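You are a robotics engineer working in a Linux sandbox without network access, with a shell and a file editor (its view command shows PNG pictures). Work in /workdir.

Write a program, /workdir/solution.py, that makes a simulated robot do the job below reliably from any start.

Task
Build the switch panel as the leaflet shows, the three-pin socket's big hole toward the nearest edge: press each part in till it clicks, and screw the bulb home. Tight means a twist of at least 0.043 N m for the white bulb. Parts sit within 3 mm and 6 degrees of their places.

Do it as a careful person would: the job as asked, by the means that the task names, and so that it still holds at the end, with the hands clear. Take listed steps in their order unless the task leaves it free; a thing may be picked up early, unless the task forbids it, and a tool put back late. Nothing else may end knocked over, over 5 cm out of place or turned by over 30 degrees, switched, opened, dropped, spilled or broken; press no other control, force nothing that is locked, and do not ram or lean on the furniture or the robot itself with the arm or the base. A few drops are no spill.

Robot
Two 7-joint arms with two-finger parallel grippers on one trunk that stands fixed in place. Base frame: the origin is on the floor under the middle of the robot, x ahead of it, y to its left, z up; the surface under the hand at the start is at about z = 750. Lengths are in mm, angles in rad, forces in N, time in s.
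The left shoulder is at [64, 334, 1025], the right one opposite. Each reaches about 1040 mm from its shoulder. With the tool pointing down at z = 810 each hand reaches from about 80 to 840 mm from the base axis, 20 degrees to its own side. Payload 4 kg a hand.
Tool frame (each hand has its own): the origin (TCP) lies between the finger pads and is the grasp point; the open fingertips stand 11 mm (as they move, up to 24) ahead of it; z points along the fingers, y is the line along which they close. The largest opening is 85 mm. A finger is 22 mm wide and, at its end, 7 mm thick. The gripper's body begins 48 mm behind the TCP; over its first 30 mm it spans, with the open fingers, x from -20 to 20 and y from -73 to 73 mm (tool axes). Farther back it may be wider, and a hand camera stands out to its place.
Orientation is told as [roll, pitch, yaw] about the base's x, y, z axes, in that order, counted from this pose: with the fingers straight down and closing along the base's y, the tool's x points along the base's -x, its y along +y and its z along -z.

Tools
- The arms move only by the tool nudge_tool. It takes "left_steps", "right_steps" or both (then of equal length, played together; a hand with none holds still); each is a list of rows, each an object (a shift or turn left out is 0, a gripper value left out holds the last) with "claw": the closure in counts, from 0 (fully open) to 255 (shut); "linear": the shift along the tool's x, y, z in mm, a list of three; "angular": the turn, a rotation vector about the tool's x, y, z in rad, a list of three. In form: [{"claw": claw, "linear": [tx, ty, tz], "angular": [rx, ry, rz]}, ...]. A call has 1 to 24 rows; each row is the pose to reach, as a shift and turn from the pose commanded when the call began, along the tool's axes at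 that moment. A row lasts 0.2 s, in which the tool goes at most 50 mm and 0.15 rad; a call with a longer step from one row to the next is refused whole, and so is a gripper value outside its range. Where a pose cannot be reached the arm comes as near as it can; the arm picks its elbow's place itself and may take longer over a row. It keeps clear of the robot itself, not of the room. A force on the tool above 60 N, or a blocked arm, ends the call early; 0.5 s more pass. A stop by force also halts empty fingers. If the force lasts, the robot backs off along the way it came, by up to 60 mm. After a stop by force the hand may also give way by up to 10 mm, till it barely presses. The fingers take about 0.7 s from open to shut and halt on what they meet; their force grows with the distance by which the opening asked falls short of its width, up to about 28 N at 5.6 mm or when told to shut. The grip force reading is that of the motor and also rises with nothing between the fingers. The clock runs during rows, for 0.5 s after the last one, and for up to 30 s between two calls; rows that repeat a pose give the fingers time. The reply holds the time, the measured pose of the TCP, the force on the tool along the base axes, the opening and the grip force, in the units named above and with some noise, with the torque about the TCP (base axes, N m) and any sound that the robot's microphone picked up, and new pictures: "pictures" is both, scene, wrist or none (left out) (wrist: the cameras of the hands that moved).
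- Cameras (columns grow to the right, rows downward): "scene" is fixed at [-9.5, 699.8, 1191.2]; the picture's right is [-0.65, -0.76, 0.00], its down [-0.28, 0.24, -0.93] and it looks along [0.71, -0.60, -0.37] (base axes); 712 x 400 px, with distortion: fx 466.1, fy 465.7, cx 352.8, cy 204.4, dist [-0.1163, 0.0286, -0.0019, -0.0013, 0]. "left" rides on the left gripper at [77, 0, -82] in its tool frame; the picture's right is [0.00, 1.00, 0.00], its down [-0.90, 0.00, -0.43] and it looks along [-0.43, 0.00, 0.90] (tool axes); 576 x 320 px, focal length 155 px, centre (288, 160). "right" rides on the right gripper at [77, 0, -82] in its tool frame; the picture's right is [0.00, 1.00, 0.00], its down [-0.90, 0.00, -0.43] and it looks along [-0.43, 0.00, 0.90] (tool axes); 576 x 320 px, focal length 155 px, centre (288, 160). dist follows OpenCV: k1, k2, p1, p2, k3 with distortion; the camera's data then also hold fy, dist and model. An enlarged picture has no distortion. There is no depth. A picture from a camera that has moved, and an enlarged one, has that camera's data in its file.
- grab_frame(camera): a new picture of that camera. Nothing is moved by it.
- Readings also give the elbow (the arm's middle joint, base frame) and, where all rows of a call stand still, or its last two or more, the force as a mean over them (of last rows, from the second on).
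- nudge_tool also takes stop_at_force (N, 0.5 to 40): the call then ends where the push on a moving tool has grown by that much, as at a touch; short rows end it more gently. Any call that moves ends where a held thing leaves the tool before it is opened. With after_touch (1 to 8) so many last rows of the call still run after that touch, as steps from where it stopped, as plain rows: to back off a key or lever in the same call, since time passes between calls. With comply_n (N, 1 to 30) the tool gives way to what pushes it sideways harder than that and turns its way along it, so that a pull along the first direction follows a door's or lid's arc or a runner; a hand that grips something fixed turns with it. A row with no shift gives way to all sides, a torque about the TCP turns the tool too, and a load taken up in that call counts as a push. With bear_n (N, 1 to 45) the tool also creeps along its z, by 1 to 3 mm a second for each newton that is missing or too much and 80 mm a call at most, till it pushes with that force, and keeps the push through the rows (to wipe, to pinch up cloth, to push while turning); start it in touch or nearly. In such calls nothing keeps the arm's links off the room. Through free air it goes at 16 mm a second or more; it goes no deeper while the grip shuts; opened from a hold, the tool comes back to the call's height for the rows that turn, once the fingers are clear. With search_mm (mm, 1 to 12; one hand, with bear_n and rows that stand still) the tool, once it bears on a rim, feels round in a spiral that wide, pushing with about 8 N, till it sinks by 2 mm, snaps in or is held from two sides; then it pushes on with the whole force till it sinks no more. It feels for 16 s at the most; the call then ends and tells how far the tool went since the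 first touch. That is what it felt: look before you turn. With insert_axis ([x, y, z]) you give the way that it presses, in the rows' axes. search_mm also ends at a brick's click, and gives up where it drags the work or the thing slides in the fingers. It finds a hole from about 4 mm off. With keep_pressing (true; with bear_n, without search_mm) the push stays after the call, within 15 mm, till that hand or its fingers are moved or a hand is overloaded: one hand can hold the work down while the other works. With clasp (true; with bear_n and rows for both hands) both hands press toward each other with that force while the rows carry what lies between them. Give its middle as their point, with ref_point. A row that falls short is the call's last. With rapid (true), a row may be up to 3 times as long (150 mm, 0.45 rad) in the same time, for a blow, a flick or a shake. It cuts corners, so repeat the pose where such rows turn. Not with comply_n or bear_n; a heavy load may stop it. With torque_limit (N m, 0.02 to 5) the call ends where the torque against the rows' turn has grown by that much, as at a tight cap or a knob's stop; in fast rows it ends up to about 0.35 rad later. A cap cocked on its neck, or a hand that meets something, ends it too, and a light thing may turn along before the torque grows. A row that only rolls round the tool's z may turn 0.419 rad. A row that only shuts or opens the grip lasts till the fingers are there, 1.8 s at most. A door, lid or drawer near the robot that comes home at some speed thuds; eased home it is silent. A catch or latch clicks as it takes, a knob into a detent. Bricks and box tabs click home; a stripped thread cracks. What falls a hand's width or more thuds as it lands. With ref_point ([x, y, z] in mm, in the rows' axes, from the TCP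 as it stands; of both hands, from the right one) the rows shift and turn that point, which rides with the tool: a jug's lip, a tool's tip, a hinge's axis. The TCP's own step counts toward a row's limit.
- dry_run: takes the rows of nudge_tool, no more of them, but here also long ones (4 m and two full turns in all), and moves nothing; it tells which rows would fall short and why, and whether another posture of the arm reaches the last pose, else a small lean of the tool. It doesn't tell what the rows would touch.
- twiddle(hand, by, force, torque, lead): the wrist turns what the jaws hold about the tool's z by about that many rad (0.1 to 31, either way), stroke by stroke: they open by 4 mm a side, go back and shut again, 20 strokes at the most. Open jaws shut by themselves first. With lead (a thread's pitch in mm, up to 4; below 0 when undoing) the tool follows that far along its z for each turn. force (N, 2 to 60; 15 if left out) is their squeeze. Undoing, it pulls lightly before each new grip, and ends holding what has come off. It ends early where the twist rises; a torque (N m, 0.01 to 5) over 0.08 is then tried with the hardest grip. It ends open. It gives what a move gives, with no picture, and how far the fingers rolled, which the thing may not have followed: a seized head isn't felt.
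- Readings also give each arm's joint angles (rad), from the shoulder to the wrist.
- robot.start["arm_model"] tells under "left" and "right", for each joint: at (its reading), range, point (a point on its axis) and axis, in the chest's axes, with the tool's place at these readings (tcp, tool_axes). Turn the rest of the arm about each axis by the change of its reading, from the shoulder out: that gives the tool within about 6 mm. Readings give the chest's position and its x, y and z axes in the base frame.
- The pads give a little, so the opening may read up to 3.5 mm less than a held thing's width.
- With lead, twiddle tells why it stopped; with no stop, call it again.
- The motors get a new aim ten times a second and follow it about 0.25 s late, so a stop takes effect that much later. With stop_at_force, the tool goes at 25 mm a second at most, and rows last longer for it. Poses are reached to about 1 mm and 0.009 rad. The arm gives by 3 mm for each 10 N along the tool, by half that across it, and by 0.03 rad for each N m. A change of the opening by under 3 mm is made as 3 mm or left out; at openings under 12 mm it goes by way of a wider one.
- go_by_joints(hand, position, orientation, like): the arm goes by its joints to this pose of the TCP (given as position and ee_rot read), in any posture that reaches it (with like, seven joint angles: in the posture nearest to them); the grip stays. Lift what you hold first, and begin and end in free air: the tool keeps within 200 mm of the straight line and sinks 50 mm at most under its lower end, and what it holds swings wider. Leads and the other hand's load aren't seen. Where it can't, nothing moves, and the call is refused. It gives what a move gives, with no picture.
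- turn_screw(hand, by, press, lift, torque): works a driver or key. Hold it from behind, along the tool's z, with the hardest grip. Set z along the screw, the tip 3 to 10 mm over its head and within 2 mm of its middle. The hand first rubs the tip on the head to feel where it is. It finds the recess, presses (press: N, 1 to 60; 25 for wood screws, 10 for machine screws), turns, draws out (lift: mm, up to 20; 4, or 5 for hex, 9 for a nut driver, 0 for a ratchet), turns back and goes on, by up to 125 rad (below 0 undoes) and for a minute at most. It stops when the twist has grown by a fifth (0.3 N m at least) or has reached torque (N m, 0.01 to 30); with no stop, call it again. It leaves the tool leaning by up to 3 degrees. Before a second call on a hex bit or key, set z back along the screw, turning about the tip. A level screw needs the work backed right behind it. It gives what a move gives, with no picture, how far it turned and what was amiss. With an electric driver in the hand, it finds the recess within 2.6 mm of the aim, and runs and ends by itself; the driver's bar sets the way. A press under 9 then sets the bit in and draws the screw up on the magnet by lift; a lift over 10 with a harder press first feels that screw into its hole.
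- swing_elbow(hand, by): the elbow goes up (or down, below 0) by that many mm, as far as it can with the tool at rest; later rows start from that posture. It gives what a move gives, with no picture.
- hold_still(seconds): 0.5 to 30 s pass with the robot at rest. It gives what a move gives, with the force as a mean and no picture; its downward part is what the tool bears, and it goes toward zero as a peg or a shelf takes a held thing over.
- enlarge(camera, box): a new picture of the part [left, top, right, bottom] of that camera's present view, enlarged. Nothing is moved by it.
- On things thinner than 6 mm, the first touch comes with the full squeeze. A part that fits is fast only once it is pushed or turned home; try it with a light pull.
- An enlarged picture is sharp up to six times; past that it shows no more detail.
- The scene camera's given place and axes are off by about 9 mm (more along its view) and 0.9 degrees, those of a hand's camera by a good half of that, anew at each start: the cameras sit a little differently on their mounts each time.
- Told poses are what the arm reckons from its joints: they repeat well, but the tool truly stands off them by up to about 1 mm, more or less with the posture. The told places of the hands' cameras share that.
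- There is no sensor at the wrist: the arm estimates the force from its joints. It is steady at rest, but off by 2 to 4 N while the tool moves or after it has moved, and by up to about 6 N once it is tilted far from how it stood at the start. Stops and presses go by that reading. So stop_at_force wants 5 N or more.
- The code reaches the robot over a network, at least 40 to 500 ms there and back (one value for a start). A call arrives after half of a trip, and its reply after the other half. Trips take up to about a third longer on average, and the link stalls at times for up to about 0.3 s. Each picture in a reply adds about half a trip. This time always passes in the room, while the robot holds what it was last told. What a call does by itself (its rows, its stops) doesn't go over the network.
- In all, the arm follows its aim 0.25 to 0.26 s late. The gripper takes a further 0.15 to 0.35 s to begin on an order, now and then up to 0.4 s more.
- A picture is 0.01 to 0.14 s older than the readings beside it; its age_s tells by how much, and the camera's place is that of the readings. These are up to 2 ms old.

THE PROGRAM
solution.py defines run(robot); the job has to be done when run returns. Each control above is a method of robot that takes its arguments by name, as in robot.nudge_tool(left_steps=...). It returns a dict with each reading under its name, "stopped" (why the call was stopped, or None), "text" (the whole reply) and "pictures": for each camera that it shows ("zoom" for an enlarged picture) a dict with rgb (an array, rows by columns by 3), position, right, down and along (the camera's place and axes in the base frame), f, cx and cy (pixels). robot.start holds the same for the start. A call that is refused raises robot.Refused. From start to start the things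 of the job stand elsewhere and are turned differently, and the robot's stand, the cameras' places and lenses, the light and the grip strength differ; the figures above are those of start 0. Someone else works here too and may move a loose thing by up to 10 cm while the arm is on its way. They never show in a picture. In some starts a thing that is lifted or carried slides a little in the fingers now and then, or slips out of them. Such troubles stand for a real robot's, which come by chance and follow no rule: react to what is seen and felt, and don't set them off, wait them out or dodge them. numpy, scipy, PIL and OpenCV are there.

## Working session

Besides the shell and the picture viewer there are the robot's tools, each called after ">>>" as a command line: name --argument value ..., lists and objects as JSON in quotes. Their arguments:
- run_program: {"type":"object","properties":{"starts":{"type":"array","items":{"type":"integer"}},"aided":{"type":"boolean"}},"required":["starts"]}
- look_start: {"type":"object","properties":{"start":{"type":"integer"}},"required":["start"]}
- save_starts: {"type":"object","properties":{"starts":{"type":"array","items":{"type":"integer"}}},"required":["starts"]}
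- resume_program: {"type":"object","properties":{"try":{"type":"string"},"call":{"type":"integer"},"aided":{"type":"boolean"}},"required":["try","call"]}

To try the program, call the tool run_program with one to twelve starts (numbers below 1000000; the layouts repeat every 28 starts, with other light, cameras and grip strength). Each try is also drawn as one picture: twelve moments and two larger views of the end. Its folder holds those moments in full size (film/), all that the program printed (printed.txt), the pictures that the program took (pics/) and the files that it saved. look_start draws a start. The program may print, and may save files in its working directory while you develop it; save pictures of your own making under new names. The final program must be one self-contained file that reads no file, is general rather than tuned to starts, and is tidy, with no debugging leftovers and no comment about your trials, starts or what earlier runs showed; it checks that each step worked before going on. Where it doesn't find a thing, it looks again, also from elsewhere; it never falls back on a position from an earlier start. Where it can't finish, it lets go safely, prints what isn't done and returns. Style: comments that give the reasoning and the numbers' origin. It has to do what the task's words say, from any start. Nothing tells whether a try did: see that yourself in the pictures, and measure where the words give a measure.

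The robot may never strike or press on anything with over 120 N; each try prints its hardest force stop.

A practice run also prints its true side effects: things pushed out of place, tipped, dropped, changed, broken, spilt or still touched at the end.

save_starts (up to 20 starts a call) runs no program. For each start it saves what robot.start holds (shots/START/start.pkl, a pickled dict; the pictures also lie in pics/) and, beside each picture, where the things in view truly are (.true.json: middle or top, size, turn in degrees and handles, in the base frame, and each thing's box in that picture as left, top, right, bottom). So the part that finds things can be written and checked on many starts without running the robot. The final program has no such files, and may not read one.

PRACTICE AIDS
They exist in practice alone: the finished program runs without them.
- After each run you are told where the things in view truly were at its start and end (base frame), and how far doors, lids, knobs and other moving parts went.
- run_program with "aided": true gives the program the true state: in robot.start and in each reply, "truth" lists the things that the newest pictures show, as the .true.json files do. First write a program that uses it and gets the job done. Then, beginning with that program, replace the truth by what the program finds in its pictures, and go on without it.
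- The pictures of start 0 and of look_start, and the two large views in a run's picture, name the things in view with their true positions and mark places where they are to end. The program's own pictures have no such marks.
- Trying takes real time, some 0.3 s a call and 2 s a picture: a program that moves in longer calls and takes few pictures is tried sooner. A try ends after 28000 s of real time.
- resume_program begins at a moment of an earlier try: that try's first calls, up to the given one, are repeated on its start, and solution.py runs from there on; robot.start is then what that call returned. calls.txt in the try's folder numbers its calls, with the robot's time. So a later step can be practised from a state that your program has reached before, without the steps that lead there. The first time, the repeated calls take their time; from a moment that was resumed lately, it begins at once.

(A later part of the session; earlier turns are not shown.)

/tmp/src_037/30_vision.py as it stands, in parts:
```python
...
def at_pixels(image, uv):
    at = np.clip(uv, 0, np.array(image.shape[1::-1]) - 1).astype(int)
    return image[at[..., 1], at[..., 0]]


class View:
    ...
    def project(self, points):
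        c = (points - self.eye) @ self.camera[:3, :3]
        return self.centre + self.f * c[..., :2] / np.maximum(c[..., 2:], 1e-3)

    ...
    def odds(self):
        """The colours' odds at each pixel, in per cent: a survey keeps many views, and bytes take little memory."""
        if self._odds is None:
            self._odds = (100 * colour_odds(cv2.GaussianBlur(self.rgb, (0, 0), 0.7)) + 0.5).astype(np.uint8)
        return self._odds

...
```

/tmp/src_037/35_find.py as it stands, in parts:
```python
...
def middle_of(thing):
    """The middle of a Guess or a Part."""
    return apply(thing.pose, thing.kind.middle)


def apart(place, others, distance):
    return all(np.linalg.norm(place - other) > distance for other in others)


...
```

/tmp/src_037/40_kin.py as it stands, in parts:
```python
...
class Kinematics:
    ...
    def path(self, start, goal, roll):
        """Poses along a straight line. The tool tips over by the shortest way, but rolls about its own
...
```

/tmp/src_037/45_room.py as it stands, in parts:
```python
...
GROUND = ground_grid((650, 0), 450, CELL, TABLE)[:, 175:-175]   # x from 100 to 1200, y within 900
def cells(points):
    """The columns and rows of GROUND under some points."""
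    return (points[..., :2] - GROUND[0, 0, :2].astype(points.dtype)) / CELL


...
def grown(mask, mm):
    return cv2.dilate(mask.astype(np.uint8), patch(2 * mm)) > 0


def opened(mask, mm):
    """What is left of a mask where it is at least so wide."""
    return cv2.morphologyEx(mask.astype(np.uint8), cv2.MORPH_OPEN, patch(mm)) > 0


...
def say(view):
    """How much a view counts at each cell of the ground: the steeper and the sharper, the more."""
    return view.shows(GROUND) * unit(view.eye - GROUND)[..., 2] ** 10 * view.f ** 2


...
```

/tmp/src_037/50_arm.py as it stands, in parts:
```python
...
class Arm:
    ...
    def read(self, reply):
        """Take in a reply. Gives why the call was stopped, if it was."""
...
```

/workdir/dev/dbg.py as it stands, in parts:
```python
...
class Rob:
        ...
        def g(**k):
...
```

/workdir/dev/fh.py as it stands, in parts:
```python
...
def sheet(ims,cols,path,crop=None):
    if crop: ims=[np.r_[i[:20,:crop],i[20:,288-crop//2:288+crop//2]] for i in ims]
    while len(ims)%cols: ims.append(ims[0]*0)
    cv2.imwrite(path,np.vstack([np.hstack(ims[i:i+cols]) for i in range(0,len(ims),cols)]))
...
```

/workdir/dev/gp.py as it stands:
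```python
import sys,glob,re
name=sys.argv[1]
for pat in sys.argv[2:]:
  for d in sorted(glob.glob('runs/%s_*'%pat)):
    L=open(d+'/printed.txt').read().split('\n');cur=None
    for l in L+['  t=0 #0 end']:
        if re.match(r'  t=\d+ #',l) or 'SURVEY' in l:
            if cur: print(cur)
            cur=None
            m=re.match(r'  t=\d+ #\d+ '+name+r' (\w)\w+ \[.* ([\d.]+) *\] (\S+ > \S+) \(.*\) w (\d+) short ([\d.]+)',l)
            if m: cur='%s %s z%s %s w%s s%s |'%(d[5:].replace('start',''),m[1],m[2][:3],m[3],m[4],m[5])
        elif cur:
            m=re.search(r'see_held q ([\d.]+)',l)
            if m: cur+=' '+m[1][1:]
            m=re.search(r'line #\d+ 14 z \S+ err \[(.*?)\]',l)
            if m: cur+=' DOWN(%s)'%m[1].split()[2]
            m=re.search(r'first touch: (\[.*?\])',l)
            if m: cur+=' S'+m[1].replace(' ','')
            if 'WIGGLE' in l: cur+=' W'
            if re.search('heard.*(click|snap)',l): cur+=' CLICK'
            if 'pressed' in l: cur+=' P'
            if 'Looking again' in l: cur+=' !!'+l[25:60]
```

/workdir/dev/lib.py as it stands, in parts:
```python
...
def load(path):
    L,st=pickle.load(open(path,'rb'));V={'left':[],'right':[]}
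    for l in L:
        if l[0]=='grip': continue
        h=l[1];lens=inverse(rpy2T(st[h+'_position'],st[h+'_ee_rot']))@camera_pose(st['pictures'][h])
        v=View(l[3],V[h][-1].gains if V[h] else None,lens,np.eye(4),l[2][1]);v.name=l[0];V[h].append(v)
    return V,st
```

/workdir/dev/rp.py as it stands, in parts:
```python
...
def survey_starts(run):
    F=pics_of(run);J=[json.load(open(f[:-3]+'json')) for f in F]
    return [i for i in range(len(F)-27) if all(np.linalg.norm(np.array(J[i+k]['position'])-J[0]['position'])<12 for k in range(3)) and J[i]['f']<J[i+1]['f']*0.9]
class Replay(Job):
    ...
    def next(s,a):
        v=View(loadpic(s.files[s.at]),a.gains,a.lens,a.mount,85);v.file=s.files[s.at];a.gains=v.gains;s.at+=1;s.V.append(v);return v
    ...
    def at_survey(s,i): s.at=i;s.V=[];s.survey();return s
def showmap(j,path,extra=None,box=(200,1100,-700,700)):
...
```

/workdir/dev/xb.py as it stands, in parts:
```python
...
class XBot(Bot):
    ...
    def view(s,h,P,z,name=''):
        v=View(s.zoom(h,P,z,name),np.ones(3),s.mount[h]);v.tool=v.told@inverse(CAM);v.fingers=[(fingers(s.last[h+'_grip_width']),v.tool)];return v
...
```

View /workdir/view/h.png

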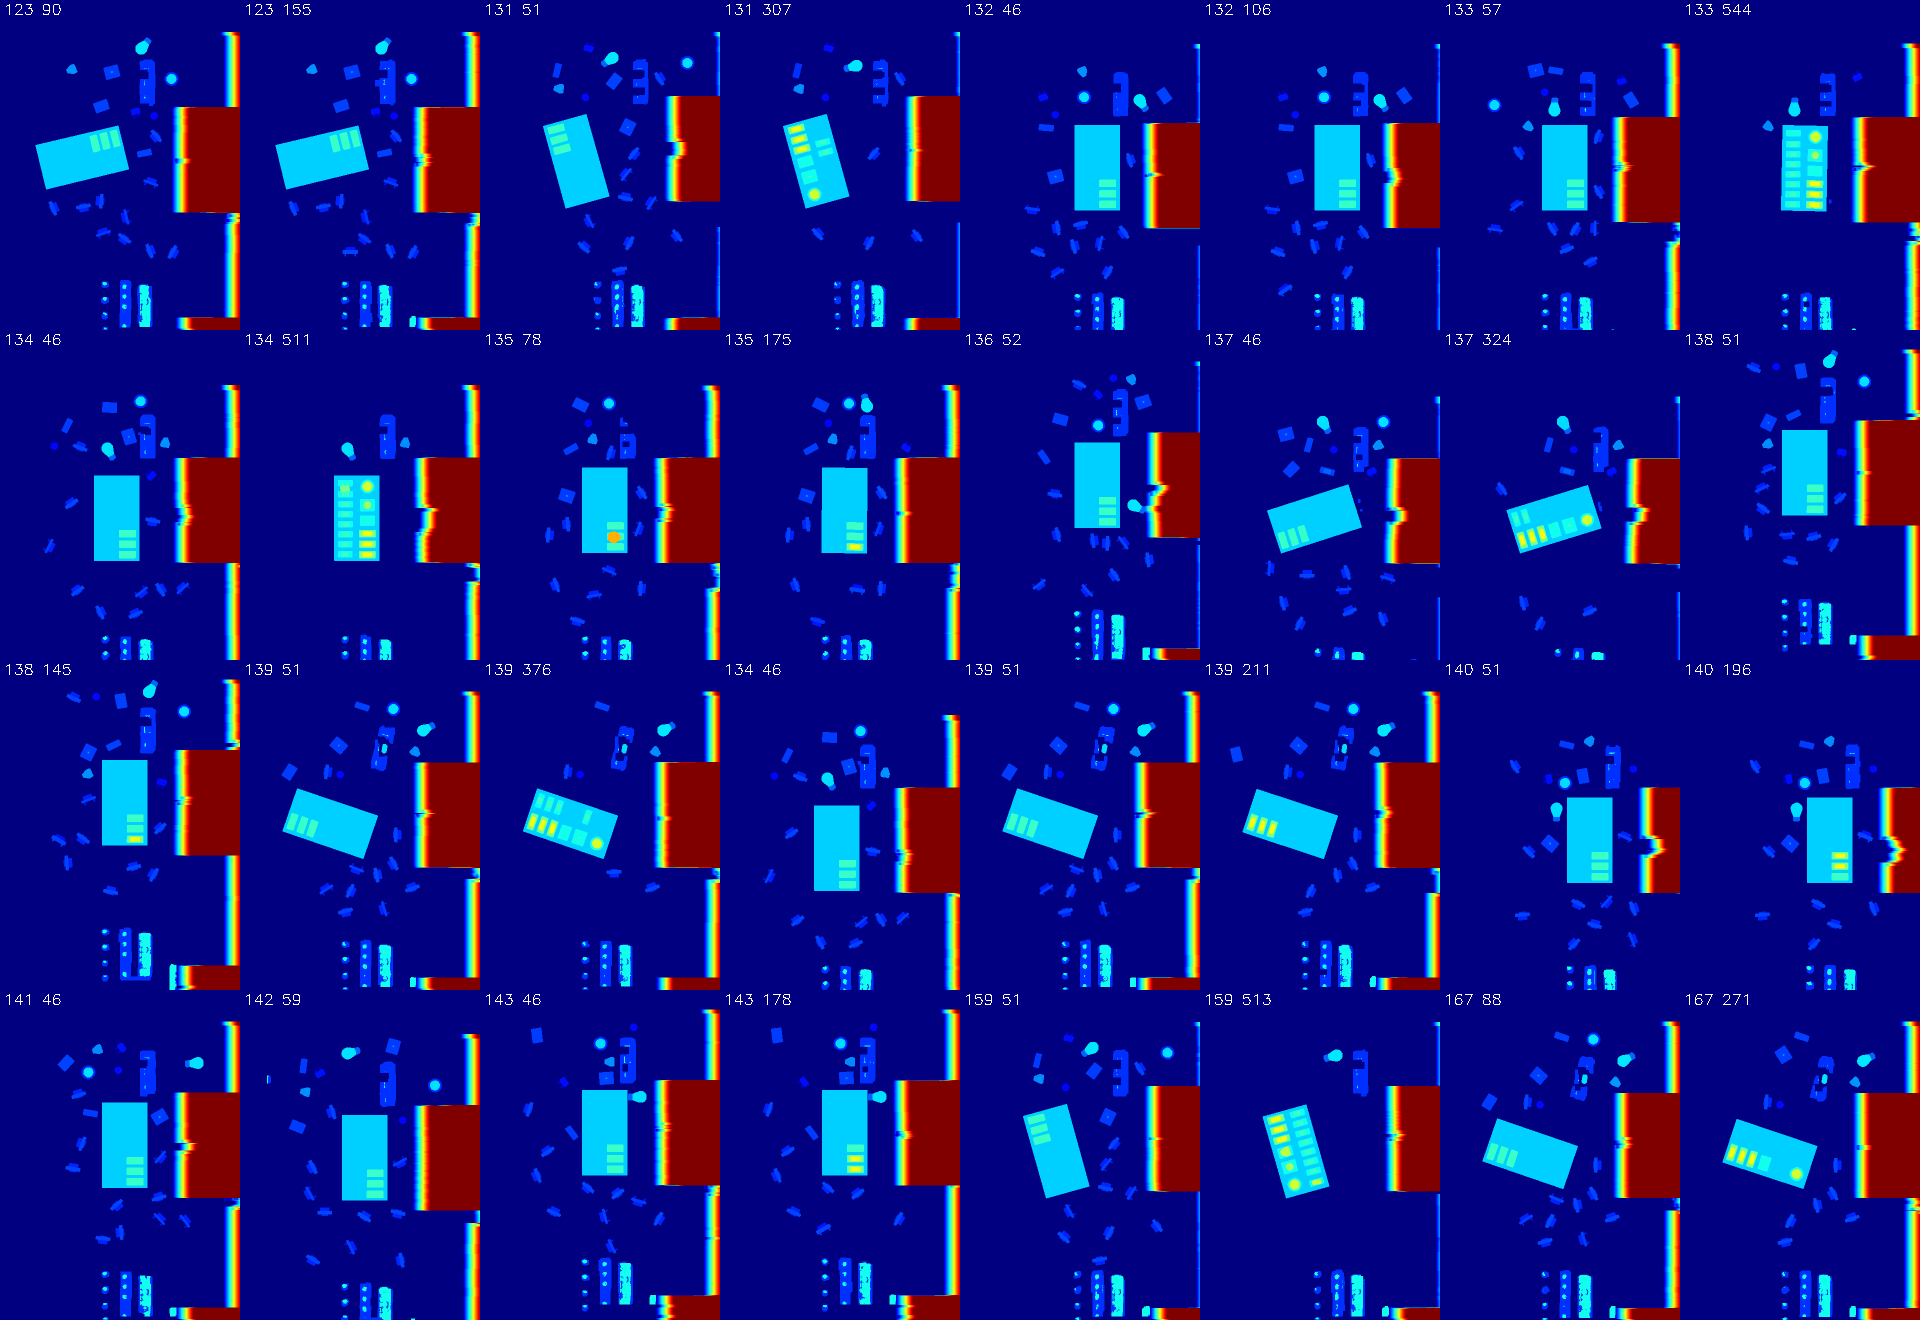

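```bash
cd /workdir; export OMP_NUM_THREADS=1 OPENBLAS_NUM_THREADS=1; head -22 runs/036_start135/printed.txt | cut -c1-230; grep -n "SURVEY\|Looking\|NEW" runs/036_start135/printed.txt | cut -c1-250; python3 dev/gp.py 'green plug' 037; cat src/35_find*
```

```text
    EXAMINE #51 [489.4 500.9 764. ] 2 [('white switch', 0.69, [488.0, 504.0, 761.0], 79), ('white switch', 0.12, [488.0, 500.0, 766.0], 0)]
    EXAMINE #55 [644.5 141.9 806. ] 2 [('bulb', 0.15, [661.0, 170.0, 774.0], 32), ('bulb', 0.14, [640.0, 111.0, 805.0], 104)]
    EXAMINE #60 [835.7 284.  764. ] 2 [('bulb', 0.09, [798.0, 268.0, 767.0], 65), ('bulb', 0.09, [795.0, 265.0, 762.0], 78)]
    EXAMINE #66 [792.9  70.7 764. ] 2 [('bulb', 0.09, [809.0, 57.0, 743.0], 84), ('bulb', 0.09, [803.0, 55.0, 742.0], 78)]
    EXAMINE #72 [868.8 298.6 764. ] 2 []
    EXAMINE #78 [ 389.3 -407.1  764. ] 2 [('bulb', 0.0, [389.0, -394.0, 762.0], 78), ('bulb', 0.0, [374.0, -390.0, 740.0], 73)]
  SURVEY #78 17 missing ['green plug'] low [('bulb', [661.0, 170.0, 774.0], 0.15)]
  t=169 #78 fuse left [556.2 406.6 762. ] 39 > 50v [320. -50. 761.] w 60 short 0.0 cost 3.5  slack 16
    fit1 see_part q 0.90 [555.3 405.2 761.9] [-0.8 -1.4 -0.1  0.2 -0.1  0.1] E [ 0.3 -0.8 -0.2] -17
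    line #83 9 z 771.7 err [-0.  -0.1 -0.2] 0.2 deg F [0.9 1.8 0.2] w 76.4
    fit2 see_held q 0.40 [319.6 -49.5 795.6] [ 0.1  0.1 -0.7  0.1  0.1 -0. ] E [ 0.6  0.5 -0.4] -0
    fit3 see_held q 0.42 [319.9 -49.2 795.3] [ 0.3  0.5 -0.9  1.2 -0.4 -0. ] E [ 0.8  0.7 -0.7] -0
    fit4 see_held q 0.33 [317.8 -52.6 795.2] [ 0.2  0.4  2.1  2.1 -1.  -0. ] E [-1.3 -2.8 -0.8] -0
    fit5 see_held q 0.16 [320.8 -47.5 791.2] [-0.4 -0.7 -1.2 -0.7  0.4  0. ] E [ 1.8  2.5 -4.8] -0
    fit6 see_held q 0.10 [318.2 -52.1 799.7] [ 0.2  0.3 -0.3 -0.   0.  -0. ] E [-0.8 -2.1  3.7] -0
    fit7 see_held q 0.37 [321.  -47.3 796.6] [-0.5 -0.9 -2.8 -1.5  0.9  0. ] E [2.  2.9 0.6] -0
    fit8 see_held q 0.25 [320.7 -47.9 794.3] [-0.7 -1.4  0.1 -1.7  1.1  0. ] E [ 1.1  1.  -1.9] -0
    fit9 see_held q 0.33 [318.  -51.9 798.5] [-0.1  0.3 -0.6  0.2  0.1 -0. ] E [-0.2 -0.6  2.4] -0
    line #89 6 z 775.0 err [-0.2 -0.3  2.1] 0.3 deg F [-1.  -1.3  3.2] w 60.1
    letgo jumped [ 0.  -0.1 -2.4]
  t=202 #91 fuse left [319.8 -50.3 761. ] 0 > 0 (-146, 42, 13) w 60 short 0.0 cost 0.2  slack 16
    fit10 see_part q 0.94 [320.2 -51.6 760.6] [ 0.4 -1.3 -0.4  0.2 -0.2 -0.5] E [ 1.1 -0.6 -0.4] -0
7:  SURVEY #78 17 missing ['green plug'] low [('bulb', [661.0, 170.0, 774.0], 0.15)]
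45:Looking again: the fuse isn't where it was seen
51:  SURVEY #175 17 missing [] low []
52:  NEW [('bulb', [676.0, -404.0, 762.0], 0.21), ('fuse', [647.0, 383.0, 763.0], -0.26), ('green plug', [849.0, -198.0, 759.0], 0.0)]
343:Looking again: the green plug isn't where it was seen
345:  SURVEY #596 3 missing [] low []
346:  NEW [('green plug', [824.0, -207.0, 759.0], -0.0)]
358:Looking again: the green plug isn't where it was seen
360:  SURVEY #651 3 missing [] low []
361:  NEW [('green plug', [804.0, -245.0, 759.0], 0.0)]
037_134 r z759 39v > 50 w36 s0.0 | .88 .88 DOWN(1.8) S[-0.6,2.4,-2.7] CLICK
037_139 r z772 0 > 0 w36 s0.0 | .76 .74 DOWN(4.2) S[2.0,0.0,-5.0] CLICK P
037_141 l z759 40v > 50 w36 s0.0 | .94 .94 DOWN(3.9) S[-1.0,2.8,-3.5] CLICK P
037_142 r z759 39v > 50 w36 s0.0 | .91 .92 DOWN(2.1) S[5.0,0.3,-2.7] CLICK P
037_143 l z759 40v > 50 w36 s0.0 | .55 .86 DOWN(3.6) S[-2.1,-0.8,-2.9] CLICK
037_159 r z759 39v > 49 w36 s0.0 | .87 .87 DOWN(2.7) S[-0.4,2.2,-3.2] CLICK
037_167 r z774 0 > 0 w36 s0.0 | .92 .91 DOWN(3.6) S[-2.2,-1.7,-4.5] CLICK


# ----------------------------------------------------------------------------------------------
# Finding the panel and the parts
# ----------------------------------------------------------------------------------------------

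# A guess at a part: its score is the share of its outline that is found times the share of its colours that match.
Guess = namedtuple("Guess", "score kind pose")
SURE = 0.55   # three quarters of each
# Directions about 25 degrees apart, along a spiral over the sphere.
ALL_ROUND = [(np.sqrt(1 - z * z) * np.cos(2.4 * k), np.sqrt(1 - z * z) * np.sin(2.4 * k), z)
             for k, z in enumerate(np.linspace(-0.985, 0.985, 66))]


def ground_grid(middle, half, cell, z):
    """Points (rows along y, columns along x) of a level square."""
    steps = np.arange(-half, half + 1) * cell
    x, y = np.meshgrid(middle[0] + steps, middle[1] + steps)
    return np.stack([x, y, np.full_like(x, z)], -1)


def paint(canvas, solids, T, eye, to_pixels, value):
    """Draw a thing's solids, which are stacked along its z, from far to near."""
    height = apply(inverse(T), eye)[2]
    for solid in sorted(solids, key=lambda s: -abs(s.centre[2] - height)):
        corners = np.clip(to_pixels(apply(T, solid.points)) * 8, -80000, 80000).astype(np.int32)
        cv2.fillConvexPoly(canvas, cv2.convexHull(corners), value(solid), shift=3)


def flat_panel(T):
    """A measured pose of the panel, laid flat on the table."""
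    return pose((*T[:2, 3], TABLE + PANEL_HEIGHT)) @ turn(Z * np.arctan2(T[1, 0], T[0, 0]))


def find_panel(views, solids):
    """The panel is the largest olive patch that the pictures agree on at the level of its top."""
    level = TABLE + PANEL_HEIGHT
    grid = ground_grid((600, 0), 150, 4.0, level)
    votes = sum((odds[..., COLOURS.index("olive")] - 0.5) * seen
                for odds, seen in (view.odds_at(grid) for view in views))
    patches = ndimage.label(ndimage.binary_opening(votes > 0))[0]
    for number in 1 + np.argsort(-np.bincount(patches.ravel())[1:])[:3]:
        middle, size, angle = cv2.minAreaRect(grid[patches == number][:, :2].astype(np.float32))
        if abs(max(size) - 340) > 50 or abs(min(size) - 180) > 50:
            continue
        angle = np.radians(angle + 90 * (size[1] > size[0]))
        marks = np.array([(middle[0] + x, middle[1] + y, level) for x, y in product((-100, 0, 100), repeat=2)])
        best = sorted(views, key=lambda view: view.pixel(marks[4]) - 0.5 * view.shows(marks).sum())[:4]
        # The cut-outs and the fuses' bases tell which way round it lies.
        fits = [fit([view], solids, T, (), (20, 20, 8, .02, .02, .1), reach=16)
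                for view in best for T in (pose(marks[4]) @ turn(Z * a) for a in (angle, angle + np.pi))]
        T, quality = max(fits, key=lambda f: f[1])
        if quality > 0.4:
            return flat_panel(T)
    raise Trouble("the panel isn't to be seen")


def calibrate(views, T):
    """The hand cameras sit some 5 mm (more along their view) and 0.5 degrees off their told poses. From each one's
    views of the panel, which lies flat on the table, find these errors (the mounts) together with the panel's pose."""
    start, mounts = T, [np.eye(4) for _ in views]
    sigma = [50, 50, 0.01, 1e-4, 1e-4, 1] + [6, 6, 12, 0.01, 0.01, 0.01] * len(views)
    stiffness = 10 * np.diag(np.array(sigma) ** -2.0)
    for reach in (24, 18, 12, 8, 5, 4, 3, 3):
        equations = []
        for hand, view in ((hand, view) for hand, own in enumerate(views) for view in own):
            pixels = max(3.0, reach / view.pixel(T[:3, 3]))
            rows, offset, sure = edge_equations(view, PANEL, T, (), pixels, 400)
            moment = rows[:, 3:] + np.cross(T[:3, 3] - view.eye, rows[:, :3])
            full = np.c_[rows, np.zeros((len(rows), 6 * len(views)))]
            axes = view.camera[:3, :3]
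            full[:, 6 * hand + 6:6 * hand + 12] = -np.c_[rows[:, :3] @ axes, moment @ axes]
            equations.append((full, offset, sure))
        pull = np.concatenate([start[:3, 3] - T[:3, 3], np.zeros(3), *(-untwist(mount) for mount in mounts)])
        step = robust_solve(*(np.concatenate(a) for a in zip(*equations)), stiffness, pull, max(0.8, reach / 5))
        T = pose(T[:3, 3] + step[:3], turn(step[3:6])[:3, :3] @ T[:3, :3])
        for hand, own in enumerate(views):
            mounts[hand] = mounts[hand] @ twist(step[6 * hand + 6:6 * hand + 12])
            for view in own:
                view.remount(mounts[hand])
    return T, mounts


def support(panel, point):
    """The level of what is under a point: the panel's top or the table."""
    return TABLE + PANEL_HEIGHT * np.all(np.abs(apply(inverse(panel), point)[:2]) < (170, 90))


def blobs(view, alike, panel, allowed):
    """The places of part-sized patches of some colours that the known things don't account for."""
    def place(uv):
        # A part's middle is about 14 mm over what it lies on.
        return view.on_level(uv, 14 + support(panel, view.on_level(uv, TABLE + PANEL_HEIGHT + 14)))

    explained = cv2.dilate(np.append(alike, False)[view.known].astype(np.uint8), np.ones((9, 9)))
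    mask = (view.odds()[..., alike].sum(-1) > 50) & (explained == 0) & ~view.hidden()
    mask &= at_pixels(allowed, cells(view.on_level(np.indices(view.size).T + 0.5, TABLE)))
    mask = cv2.morphologyEx(mask.astype(np.uint8), cv2.MORPH_OPEN, np.ones((3, 3)))
    _, patches, stats, middles = cv2.connectedComponentsWithStats(mask)
    for number in range(1, len(stats)):
        middle = place(middles[number] + 0.5)
        area = stats[number, cv2.CC_STAT_AREA] * view.pixel(middle) ** 2
        if 130 < area < 7000:   # square mm: from a third of the green plug's end to two large parts
            yield middle
        if 2200 < area < 7000:   # it may be two parts in touch
            uv = np.argwhere(patches == number)[:, ::-1] + 0.5
            along = (uv - uv.mean(0)) @ np.linalg.svd(uv - uv.mean(0), full_matrices=False)[2][0]
            yield from (place(uv[side * along > 0].mean(0)) for side in (1, -1))


def match(view, kind, poses, slack, cell):
    """Slide a part from each pose along the table, by up to slack mm, to where its colours are like the
    picture's. The score is the share of it that is alike, less what spills over its outline."""
    half, free, rim = int(46 / cell), int(slack / cell), 2 * round(4.5 / cell) + 1
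    size = 2 * half + 1
    middle = apply(poses[0], kind.middle)
    grid = ground_grid(middle, half + free, cell, middle[2])
    odds, seen = view.odds_at(grid)
    colours = list(dict.fromkeys(COLOURS.index(solid.colour) for solid in kind.solids))
    alike = np.where(seen[..., None], odds @ ALIKE[colours].T, np.float32(0.3))
    # Nor does a pixel tell much where a known thing would show that colour anyway. The last layer is the spill.
    known = np.r_[ALIKE[colours].T, np.zeros((1, len(colours)))][at_pixels(view.known, view.project(grid))] > 0.5
    alike = np.dstack([np.where(known, np.minimum(alike, 0.5), alike), -alike[..., 0] * ~known[..., 0]])
    windows = np.lib.stride_tricks.sliding_window_view(alike, (size, size), (0, 1)).reshape((2 * free + 1) ** 2, -1)

    def to_pixels(points):
        flat = view.eye + (points - view.eye) * ((middle[2] - view.eye[2]) / (points[:, 2:] - view.eye[2]))
        return (flat - middle)[:, :2] / cell + half

    canvas = np.zeros((len(poses), size, size), np.uint8)
    for sheet, T in zip(canvas, poses):
        paint(sheet, kind.solids, T, view.eye, to_pixels, lambda s: 1 + colours.index(COLOURS.index(s.colour)))
    templates = (canvas[:, None] == 1 + np.arange(len(colours) + 1)[:, None, None]).astype(np.float32)
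    templates[:, -1] = (np.array([cv2.dilate(sheet, np.ones((rim, rim))) for sheet in canvas]) > 0) & (canvas == 0)
    scores = templates.reshape(len(poses), -1) @ windows.T / np.count_nonzero(canvas, axis=(1, 2))[:, None]
    down, across = np.divmod(scores.argmax(1), 2 * free + 1)
    return [(score, shifted(T, ((x - free) * cell, (y - free) * cell, 0)))
            for score, T, x, y in zip(scores.max(1), poses, across, down)]


def middle_of(thing):
    """The middle of a Guess or a Part."""
    return apply(thing.pose, thing.kind.middle)


def apart(place, others, distance):
    return all(np.linalg.norm(place - other) > distance for other in others)


def best_first(guesses):
    return sorted(guesses, key=lambda guess: -guess.score)


def best_views(views, place):
    """The sharpest and steepest views of a place, each from another standpoint: three if they are good."""
    around = place + 32 * np.array([X, -X, Y, -Y, 0 * X])
    costs = [view.pixel(place) / max(unit(view.eye - place)[2], 0.1) ** 2 + 0.6 * np.sum(~view.shows(around))
             for view in views]
    chosen = []
    for cost, view in sorted(zip(costs, views), key=lambda pair: pair[0]):
        good = cost < min(costs) * (4 if len(chosen) < 2 else 2)
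        if good and view.shows(around).sum() > 3 and apart(view.eye, [other.eye for other in chosen], 60):
            chosen.append(view)
    return chosen[:3]


def likeness(views, kind, T):
    """How well a part at this pose matches the colours of some views."""
    return np.mean([match(view, kind, [T], 2, 1.4)[0][0] for view in views])


def rate(views, kind, T, known, sigma):
    """The Guess that comes of fitting a part to some views from a pose."""
    if not views:
        return Guess(0.0, kind, T)
    T, quality = fit(views, kind.solids, T, known, sigma, reach=5, count=120)
    # The more freedom a fit has, the better it looks, so the plainer way of lying gets the benefit.
    plainness = 1 if lies_as(kind.steady, T) else 0.9 if lies_as(kind.rests, T) else 0.8
    return Guess(quality * max(likeness(views, kind, T), 0) * plainness, kind, T)


def explain(views, kinds, place, known, tilted):
    """Guesses at how one of some kinds of part lies at a place: flat on the table, or else tilted anyhow.
    Each way of lying is matched by colour in steps of 15 degrees, and only the best are fitted."""
    views = best_views(views, place)
    if not views:
        return []
    guesses = []
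    for kind in kinds:
        for rest in [resting(kind.solids, up) for up in ALL_ROUND] if tilted else kind.rests:
            turns = 24 // kind.turns if abs(rest[2, 2]) > 0.999 else 24
            poses = [pose(place - 14 * Z) @ turn(Z * k * np.pi / 12) @ rest for k in range(turns)]
            found = sorted(match(views[0], kind, poses, 18, 2.2), key=lambda f: -f[0])
            # The runner-up is worth a fit only if it is turned quite another way.
            others = [f for f in found if gap(f[1], found[0][1])[1] > 0.6]
            guesses += [Guess(score, kind, T) for score, T in found[:1] + others[:1]]
    guesses, raised = best_first(guesses)[:30 if tilted else 14], []
    for score, kind, T in (guess for guess in guesses if guess.score > max(0.3, 0.7 * guesses[0].score)):
        # It may lie on something, or in a cut-out. The other views tell how far along the first one's ray it is.
        ray, rise = views[0].eye - apply(T, kind.middle), 0
        if tilted and len(views) > 1:
            rise = max(range(-21, 64, 7),
                       key=lambda h: likeness(views[1:], kind, shifted(T, ray * h / ray[2])) - 0.001 * abs(h))
        T = shifted(T, ray * rise / ray[2])
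        raised.append(Guess(score + match(views[-1], kind, [T], 6, 2.2)[0][0], kind, T))
    sigma = (6, 6, 6, .2, .2, .3) if tilted else (6, 6, 1, .02, .02, .3)
    return [rate(views, kind, T, known, sigma) for _, kind, T in best_first(raised)[:12 if tilted else 6]]


def patches(views, family, panel, allowed):
    """The places of the blobs of a family of colours, those from the best views first."""
    places = [(view.pixel(place) / unit(view.eye - place)[2] ** 2, place)
              for view in views for place in blobs(view, np.isin(COLOURS, family), panel, allowed)]
    return [place for _, place in sorted(places, key=lambda pair: pair[0])]


def choose(guesses, wanted, panel, allowed, least):
    """The best guesses with over the least score, at most one for each entry of wanted; and what is missing.
    Their middles must be 22 mm apart, a little under a switch's width."""
    found, missing = [], list(wanted)
    for guess in best_first(guesses):
        (score, kind, T), middle = guess, middle_of(guess)
        sunk = middle[2] < support(panel, middle) - 12 or apply(T, kind.points)[:, 2].min() < TABLE - 5
        possible = not sunk and at_pixels(allowed, cells(middle))
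        if score > least and kind in missing and possible and apart(middle, map(middle_of, found), 22):
            missing.remove(kind)
            found.append(guess)
    return found, missing


def of_family(kinds, family):
    return [kind for kind in dict.fromkeys(kinds) if kind.colour in family]


def expect(views, known):
    """Tell some views what is known, so that it isn't taken for a part."""
    for view in views:
        view.known = view.expected(known)
    return views


def guess_parts(views, wanted, known, allowed, earlier):
    """Guesses at the parts wanted: where they were last seen, and lying flat at each other patch of their colour."""
    guesses = [rate(best_views(views, middle_of(part)), part.kind, part.pose, known, (3, 3, 1, .02, .02, .1))
               for part in earlier]
    for family in FAMILIES:
        kinds, tried = of_family(wanted, family), []
        for place in patches(views, family, known[0][1], allowed) if kinds else []:
            sure = [middle_of(guess) for guess in guesses if guess.score > SURE and guess.kind in kinds]
            if apart(place, tried, 20) and apart(place, sure, 30):
                tried.append(place)
                guesses += explain(views, kinds, place, known, False)
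    return guesses


def examine(views, kinds, place, known, earlier):
    """Guesses from close views of a place. If nothing lies flat there, a part may have fallen anyhow, or have
    tipped in its seat; there its colour may not set it off, so the search starts from its earlier pose too."""
    guesses = explain(views, kinds, place, known, False)
    if all(guess.score < SURE for guess in guesses):
        guesses += explain(views, kinds, place, known, True)
        guesses += [rate(views, part.kind, part.pose @ twist((0, 0, z, x, y, 0)), known, (4, 4, 4, .2, .2, .1))
                    for part in earlier if part.kind in kinds and not apart(place, [part.pose[:3, 3]], 40)
                    for z, x, y in product((-4, 4), (-0.2, 0, 0.2), (-0.6, -0.3, 0, 0.3, 0.6))]
    return guesses


def find_parts(views, wanted, known, allowed, earlier, closer):
    """The best guesses for the kinds wanted, on allowed cells of the ground. The first of the known things is
    the panel. While a part is in doubt, closer is asked for new views of the likeliest places."""
    panel = known[0][1]
    rough = guess_parts(expect(views, known), wanted, known, allowed, earlier)
    # From afar one way of lying may pass for another. So an unusual one is in doubt whatever its score,
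    # and so is a part that was being worked on when something went wrong.
    suspects = [middle_of(part) for part in earlier if part.suspect]
    guesses = [guess for guess in choose(rough, wanted, panel, allowed, SURE)[0]
               if lies_as(guess.kind.steady, guess.pose) and apart(middle_of(guess), suspects, 25)]
    missing = choose(guesses, wanted, panel, allowed, SURE)[1]
    known = known + [(kind.solids, T) for _, kind, T in guesses]
    expect(views, known)
    leads = [(1.0, middle_of(part), [part.kind.colour]) for part in earlier]
    for family in FAMILIES:
        for place in patches(views, family, panel, allowed) if of_family(missing, family) else []:
            scores = [guess.score for guess in rough
                      if guess.kind.colour in family and not apart(place, [middle_of(guess)], 30)]
            leads.append((max(scores, default=0), place, family))
    seen = []
    for _, place, family in sorted(leads, key=lambda lead: -lead[0]):
        found, missing = choose(guesses, wanted, panel, allowed, SURE)
        kinds = of_family(missing, family)
        if kinds and len(seen) < 10 and apart(place, seen, 25) and apart(place, map(middle_of, found), 18):
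            seen.append(place)
            guesses += examine(expect(closer(place), known) or best_views(views, place), kinds, place, known, earlier)
    # A poor guess is better than none, as each part is looked at closely before it is taken.
    return choose(guesses, wanted, panel, allowed, 0.12)[0]
```

```bash
cd /workdir; export OMP_NUM_THREADS=1 OPENBLAS_NUM_THREADS=1; cat dev/rp.py; cat dev/rg6.py | head -40; cat src/25_colours*
```

```text
# replay the surveys of any run from its pictures
exec(open('/workdir/dev/fh.py').read())
_ST=pickle.load(open('/workdir/shots/0/start.pkl','rb'))
class FakeRobot:
    start=_ST
    class Refused(Exception): pass
def pics_of(run):
    return sorted(glob.glob(f'runs/{run}/pics/*_zoom.png'),key=lambda f:int(os.path.basename(f).split('_')[0]))
def loadpic(f):
    c=json.load(open(f[:-3]+'json'));c['rgb']=np.array(Image.open(f).convert('RGB'));return c
def survey_starts(run):
    F=pics_of(run);J=[json.load(open(f[:-3]+'json')) for f in F]
    return [i for i in range(len(F)-27) if all(np.linalg.norm(np.array(J[i+k]['position'])-J[0]['position'])<12 for k in range(3)) and J[i]['f']<J[i+1]['f']*0.9]
class Replay(Job):
    def __init__(s,run):
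        Job.__init__(s,FakeRobot());s.files=pics_of(run);s.at=0;s.V=[]
        for a in s.arms: a.look=(lambda a:lambda p,span:s.next(a))(a)
    def next(s,a):
        v=View(loadpic(s.files[s.at]),a.gains,a.lens,a.mount,85);v.file=s.files[s.at];a.gains=v.gains;s.at+=1;s.V.append(v);return v
    def park(s,but=None): pass
    def go(s,*a): pass
    def closer(s,place):
        # the recorded close views that look at this place, else the survey's
        out=[]
        for f in s.files[s.at:s.at+20]:
            c=loadpic(f)
            if c['f']<420 and abs(c['position'][2]-1150)<5: break
            for a in s.arms[::-1] if place[1]<0 else s.arms:
                v=View(c,a.gains,a.lens,a.mount,85);v.file=f
                if np.linalg.norm(v.project(place)-v.size/2)<25 and abs(np.linalg.norm(v.eye-place)-215)<15: out.append(v)
                break
        print('  closer',place.round(),len(out));return out[:2] or s.V[-28:]
    def at_survey(s,i): s.at=i;s.V=[];s.survey();return s
def showmap(j,path,extra=None,box=(200,1100,-700,700)):
    im=np.zeros((*GROUND.shape[:2],3),'f4');w=np.zeros(GROUND.shape[:2],'f4')+1e-9
    for v in j.V:
        k=v.shows(GROUND)*unit(v.eye-GROUND)[...,2]**10*v.f**2;im+=k[...,None]*at_pixels(v.rgb,v.project(GROUND));w+=k
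    im=np.clip(im/w[...,None],0,255).astype('u1')[...,::-1].copy()
    for m,c in [(j.top,(0,255,0))]+(extra or []):
        cv2.drawContours(im,cv2.findContours(m.astype('u1'),cv2.RETR_LIST,cv2.CHAIN_APPROX_NONE)[0],-1,c,1)
    a=cells(np.array([[box[0],box[2]],[box[1],box[3]]],float)).astype(int)
    im=im[a[0,1]:a[1,1],a[0,0]:a[1,0]];im=cv2.resize(im.transpose(1,0,2)[::-1,::-1],None,fx=1.6,fy=1.6,interpolation=cv2.INTER_LINEAR);cv2.imwrite(path,im)
# first survey of each recorded run against the truth
exec(open('/workdir/dev/rp.py').read())
import io,contextlib
_fp=find_parts;_gp=guess_parts
def guess_parts(*a):
    global R;R=_gp(*a);return R
def find_parts(*a):
    global FF;FF=_fp(*a);return FF
for run in sys.argv[1:]:
    n=int(run.split('start')[1]);t=time.time();out=io.StringIO()
    with contextlib.redirect_stdout(out): j=Replay(run).at_survey(0)
    T=[x for x in truth_of(n) if x['name'] in NAMES];bad=[]
    for x in T:
        d=min([np.linalg.norm(middle_of(g)-x['centre']) for g in FF if g.kind is NAMES[x['name']]],default=999)
        if d>5: bad.append((x['name'],x['centre'],round(d)))
    false=[g for g in R if apart(middle_of(g),map(middle_of,FF),35)]
    f=best_first(false)[0] if false else None
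    print(run,n%28,len(FF),'truth',len(T),'bad',bad,'closer',out.getvalue().count('closer'),'min %.2f'%min(g.score for g in FF),min(FF,key=lambda g:g.score).kind.name,'| false',f and (f.kind.name,round(float(f.score),2),middle_of(f).round().tolist()),'%.0fs'%(time.time()-t),flush=True)

# ----------------------------------------------------------------------------------------------
# Colours
# ----------------------------------------------------------------------------------------------

COLOURS = ["wood", "olive", "white", "beige", "grey", "steel", "dark", "brown", "red", "green", "blue", "brass"]
WOOD, OLIVE = (136, 106, 72), (148, 135, 81)
# The mean and the spread of each colour's tones, lit and in shade, measured in pictures that were
# balanced to give the table the colour WOOD. The spreads are widened for other cameras and light.
PALETTE = [("wood", (0.245, -0.345, 4.68), (0.025, 0.04, 0.2)), ("wood", (0.23, -0.31, 4.25), (0.03, 0.05, 0.3)),
           ("olive", (0.088, -0.46, 4.85), (0.022, 0.045, 0.2)), ("olive", (0.068, -0.335, 5.08), (0.016, 0.048, 0.14)),
           ("white", (0.07, -0.115, 5.32), (0.025, 0.035, 0.16)), ("white", (0.105, -0.16, 4.9), (0.03, 0.04, 0.2)),
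           ("white", (0.125, -0.195, 4.52), (0.03, 0.035, 0.2)),
           ("beige", (0.105, -0.24, 5.33), (0.02, 0.035, 0.14)), ("beige", (0.135, -0.285, 4.98), (0.019, 0.036, 0.19)),
           ("grey", (0.055, -0.07, 4.92), (0.022, 0.025, 0.14)), ("grey", (0.06, -0.085, 4.65), (0.025, 0.028, 0.18)),
           ("steel", (0.11, -0.17, 4.75), (0.05, 0.07, 0.3)),
           ("dark", (0.07, -0.08, 4.45), (0.022, 0.024, 0.15)), ("dark", (0.105, -0.12, 4.0), (0.03, 0.035, 0.2)),
           ("dark", (0.19, -0.26, 3.5), (0.06, 0.08, 0.25)), ("dark", (0.5, -0.28, 2.7), (0.14, 0.12, 0.3)),
           ("dark", (0.14, -0.135, 4.47), (0.022, 0.025, 0.15)),
           ("brown", (0.46, -0.41, 3.75), (0.06, 0.07, 0.25)), ("brown", (0.36, -0.25, 4.2), (0.06, 0.06, 0.22)),
           ("red", (1.1, -0.12, 3.95), (0.2, 0.12, 0.3)), ("green", (-0.6, -0.57, 4.7), (0.16, 0.1, 0.3)),
           ("green", (-0.04, -0.55, 4.5), (0.05, 0.05, 0.15)),   # at a grazing angle it mirrors what is behind it
           ("blue", (-0.3, 0.46, 4.45), (0.12, 0.12, 0.3)), ("brass", (0.32, -0.85, 4.6), (0.08, 0.2, 0.35))]
# Shade and the light that the table throws back make the pale colours alike, and the dark ones.
FAMILIES = [("white", "beige", "grey", "steel"), ("dark", "brown"), ("red",), ("green",), ("blue",), ("brass",)]


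def likenesses():
    """How far a pixel taken for one colour (columns) counts as another (rows)."""
    shares = {pair: 0.7 for family in FAMILIES for pair in product(family, repeat=2)}
    # Beige and grey are the farthest apart of their family; black plastic with a sheen looks like grey in shade.
    shares.update({("beige", "grey"): 0.35, ("grey", "beige"): 0.35,
                   ("dark", "grey"): 0.6, ("dark", "steel"): 0.45, ("grey", "dark"): 0.45})
    return np.array([[1 if a == b else shares.get((a, b), 0) for b in COLOURS] for a in COLOURS], np.float32)


ALIKE = likenesses()
```

```bash
cd /workdir; export OMP_NUM_THREADS=1 OPENBLAS_NUM_THREADS=1; cat > /tmp/q.py <<'E'
exec(open('/workdir/dev/rp.py').read())
_fp=find_parts;_gp=guess_parts
def guess_parts(*a):
    global R;R=_gp(*a);return R
def find_parts(*a):
    global FF,A;A=a;FF=_fp(*a);return FF
j=Replay('036_start135').at_survey(0)
print([(g.kind.name,round(float(g.score),2)) for g in FF])
for p in ([676,-404,772],[849,-198,759]):
    p=np.array(p,float);print('allowed',at_pixels(A[3],cells(p)),[(g.kind.name,round(float(g.score),2),middle_of(g).round()) for g in R if not apart(middle_of(g),[p],50)])
showmap(j,'view/m.png',[(A[3],(255,0,0))])
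E
python3 /tmp/q.py
```

```text
  closer [489. 501. 764.] 2
  closer [644. 142. 806.] 2
  closer [836. 284. 764.] 2
  closer [793.  71. 764.] 2
  closer [869. 299. 764.] 2
  closer [ 389. -407.  764.] 2
[('blue knob', 0.83), ('white switch', 0.76), ('fuse', 0.74), ('fan regulator', 0.74), ('fuse', 0.71), ('red indicator', 0.7), ('fuse', 0.7), ('white switch', 0.69), ('batten holder', 0.69), ('white switch', 0.67), ('white switch', 0.66), ('white switch', 0.64), ('three-pin socket', 0.63), ('white switch', 0.63), ('two-pin socket', 0.63), ('black plug', 0.58), ('bulb', 0.15)]
allowed False []
allowed False []
```

View /workdir/view/m.png

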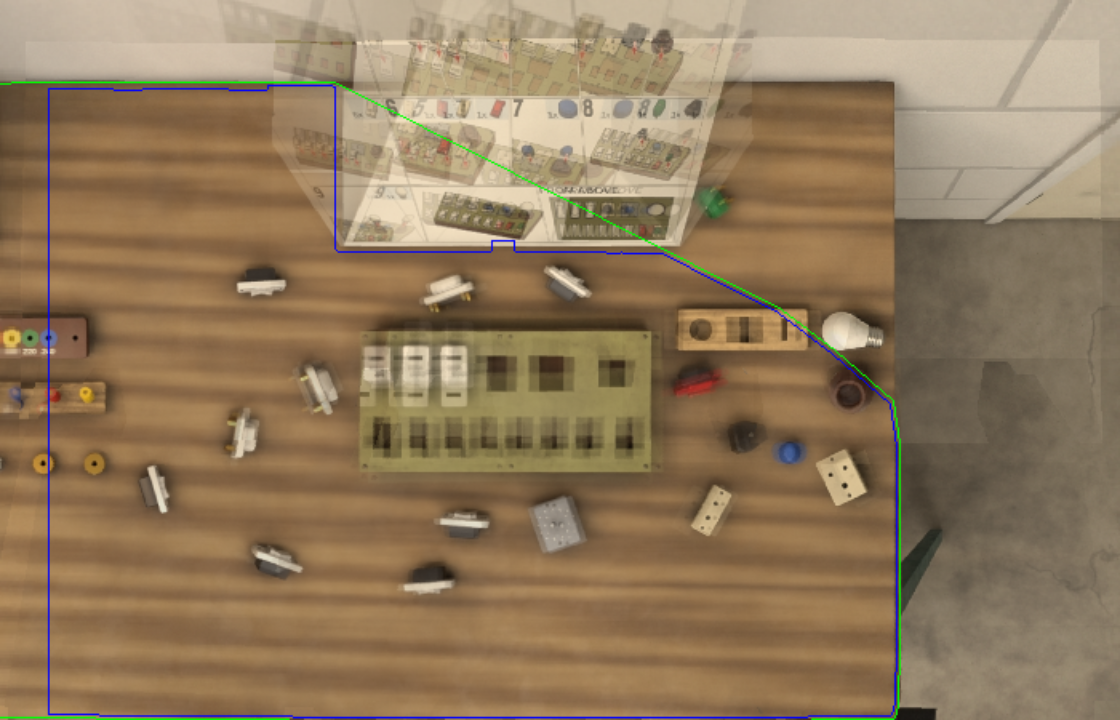

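```bash
cd /workdir; export OMP_NUM_THREADS=1 OPENBLAS_NUM_THREADS=1; nproc; cat > dev/tb.py <<'E'
exec(open('/workdir/dev/rp.py').read())
from multiprocessing import Pool
def one(run):
    j=Replay(run)
    if len(j.files)<28: return None
    st=survey_starts(run)
    if not st or st[0]: return None
    V=[j.next(j.arms[0 if i<12 or i>=26 else 1]) for i in range(28)]
    votes = sum(say(view) * (at_pixels(view.odds()[..., 0], view.project(GROUND)) - 50.0) for view in V)
    return run,np.packbits(votes>0)
runs=[os.path.basename(d) for d in sorted(glob.glob('runs/0[23]*')) if os.path.isdir(d+'/pics') and os.path.basename(d)[:3]>='026']
with Pool(4) as p: R=[r for r in p.map(one,runs,1) if r]
pickle.dump(R,open('/tmp/votes.pkl','wb'));print(len(R))
E
time python3 dev/tb.py
```

```text
1
63
real	3m47.363s
user	6m43.150s
sys	0m38.687s
```

```bash
cd /workdir; export OMP_NUM_THREADS=1 OPENBLAS_NUM_THREADS=1; cat > /tmp/q.py <<'E'
exec(open('/workdir/dev/fh.py').read())
R=pickle.load(open('/tmp/votes.pkl','rb'));ims=[]
def hull(wood,g):
    wood=opened(wood,30);L=ndimage.label(grown(wood,g) if g else wood)[0]*wood
    largest = np.argwhere(L == 1 + np.argmax(np.bincount(L.ravel(), minlength=2)[1:]))[:, ::-1]
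    return cv2.convexHull(largest.astype(np.int32))
for run,b in R:
    w=np.unpackbits(b)[:GROUND[...,0].size].reshape(GROUND.shape[:2])>0
    im=np.dstack([w*110+opened(w,30)*60]*3).astype('u1');h0,h1=hull(w,0),hull(w,40)
    cv2.polylines(im,[h1],True,(0,0,255),5);cv2.polylines(im,[h0],True,(0,255,0),5)
    if cv2.contourArea(h1)>cv2.contourArea(h0)+20: print(run,int(cv2.contourArea(h1)-cv2.contourArea(h0))*4//100,'cm2')
    im=cv2.resize(im,None,fx=.25,fy=.25,interpolation=cv2.INTER_AREA);cv2.putText(im,run[9:],(3,14),0,.5,(0,255,255),1);ims.append(im)
sheet(ims,13,'view/m.png')
E
python3 /tmp/q.py
```

```text
035_start125 658 cm2
```

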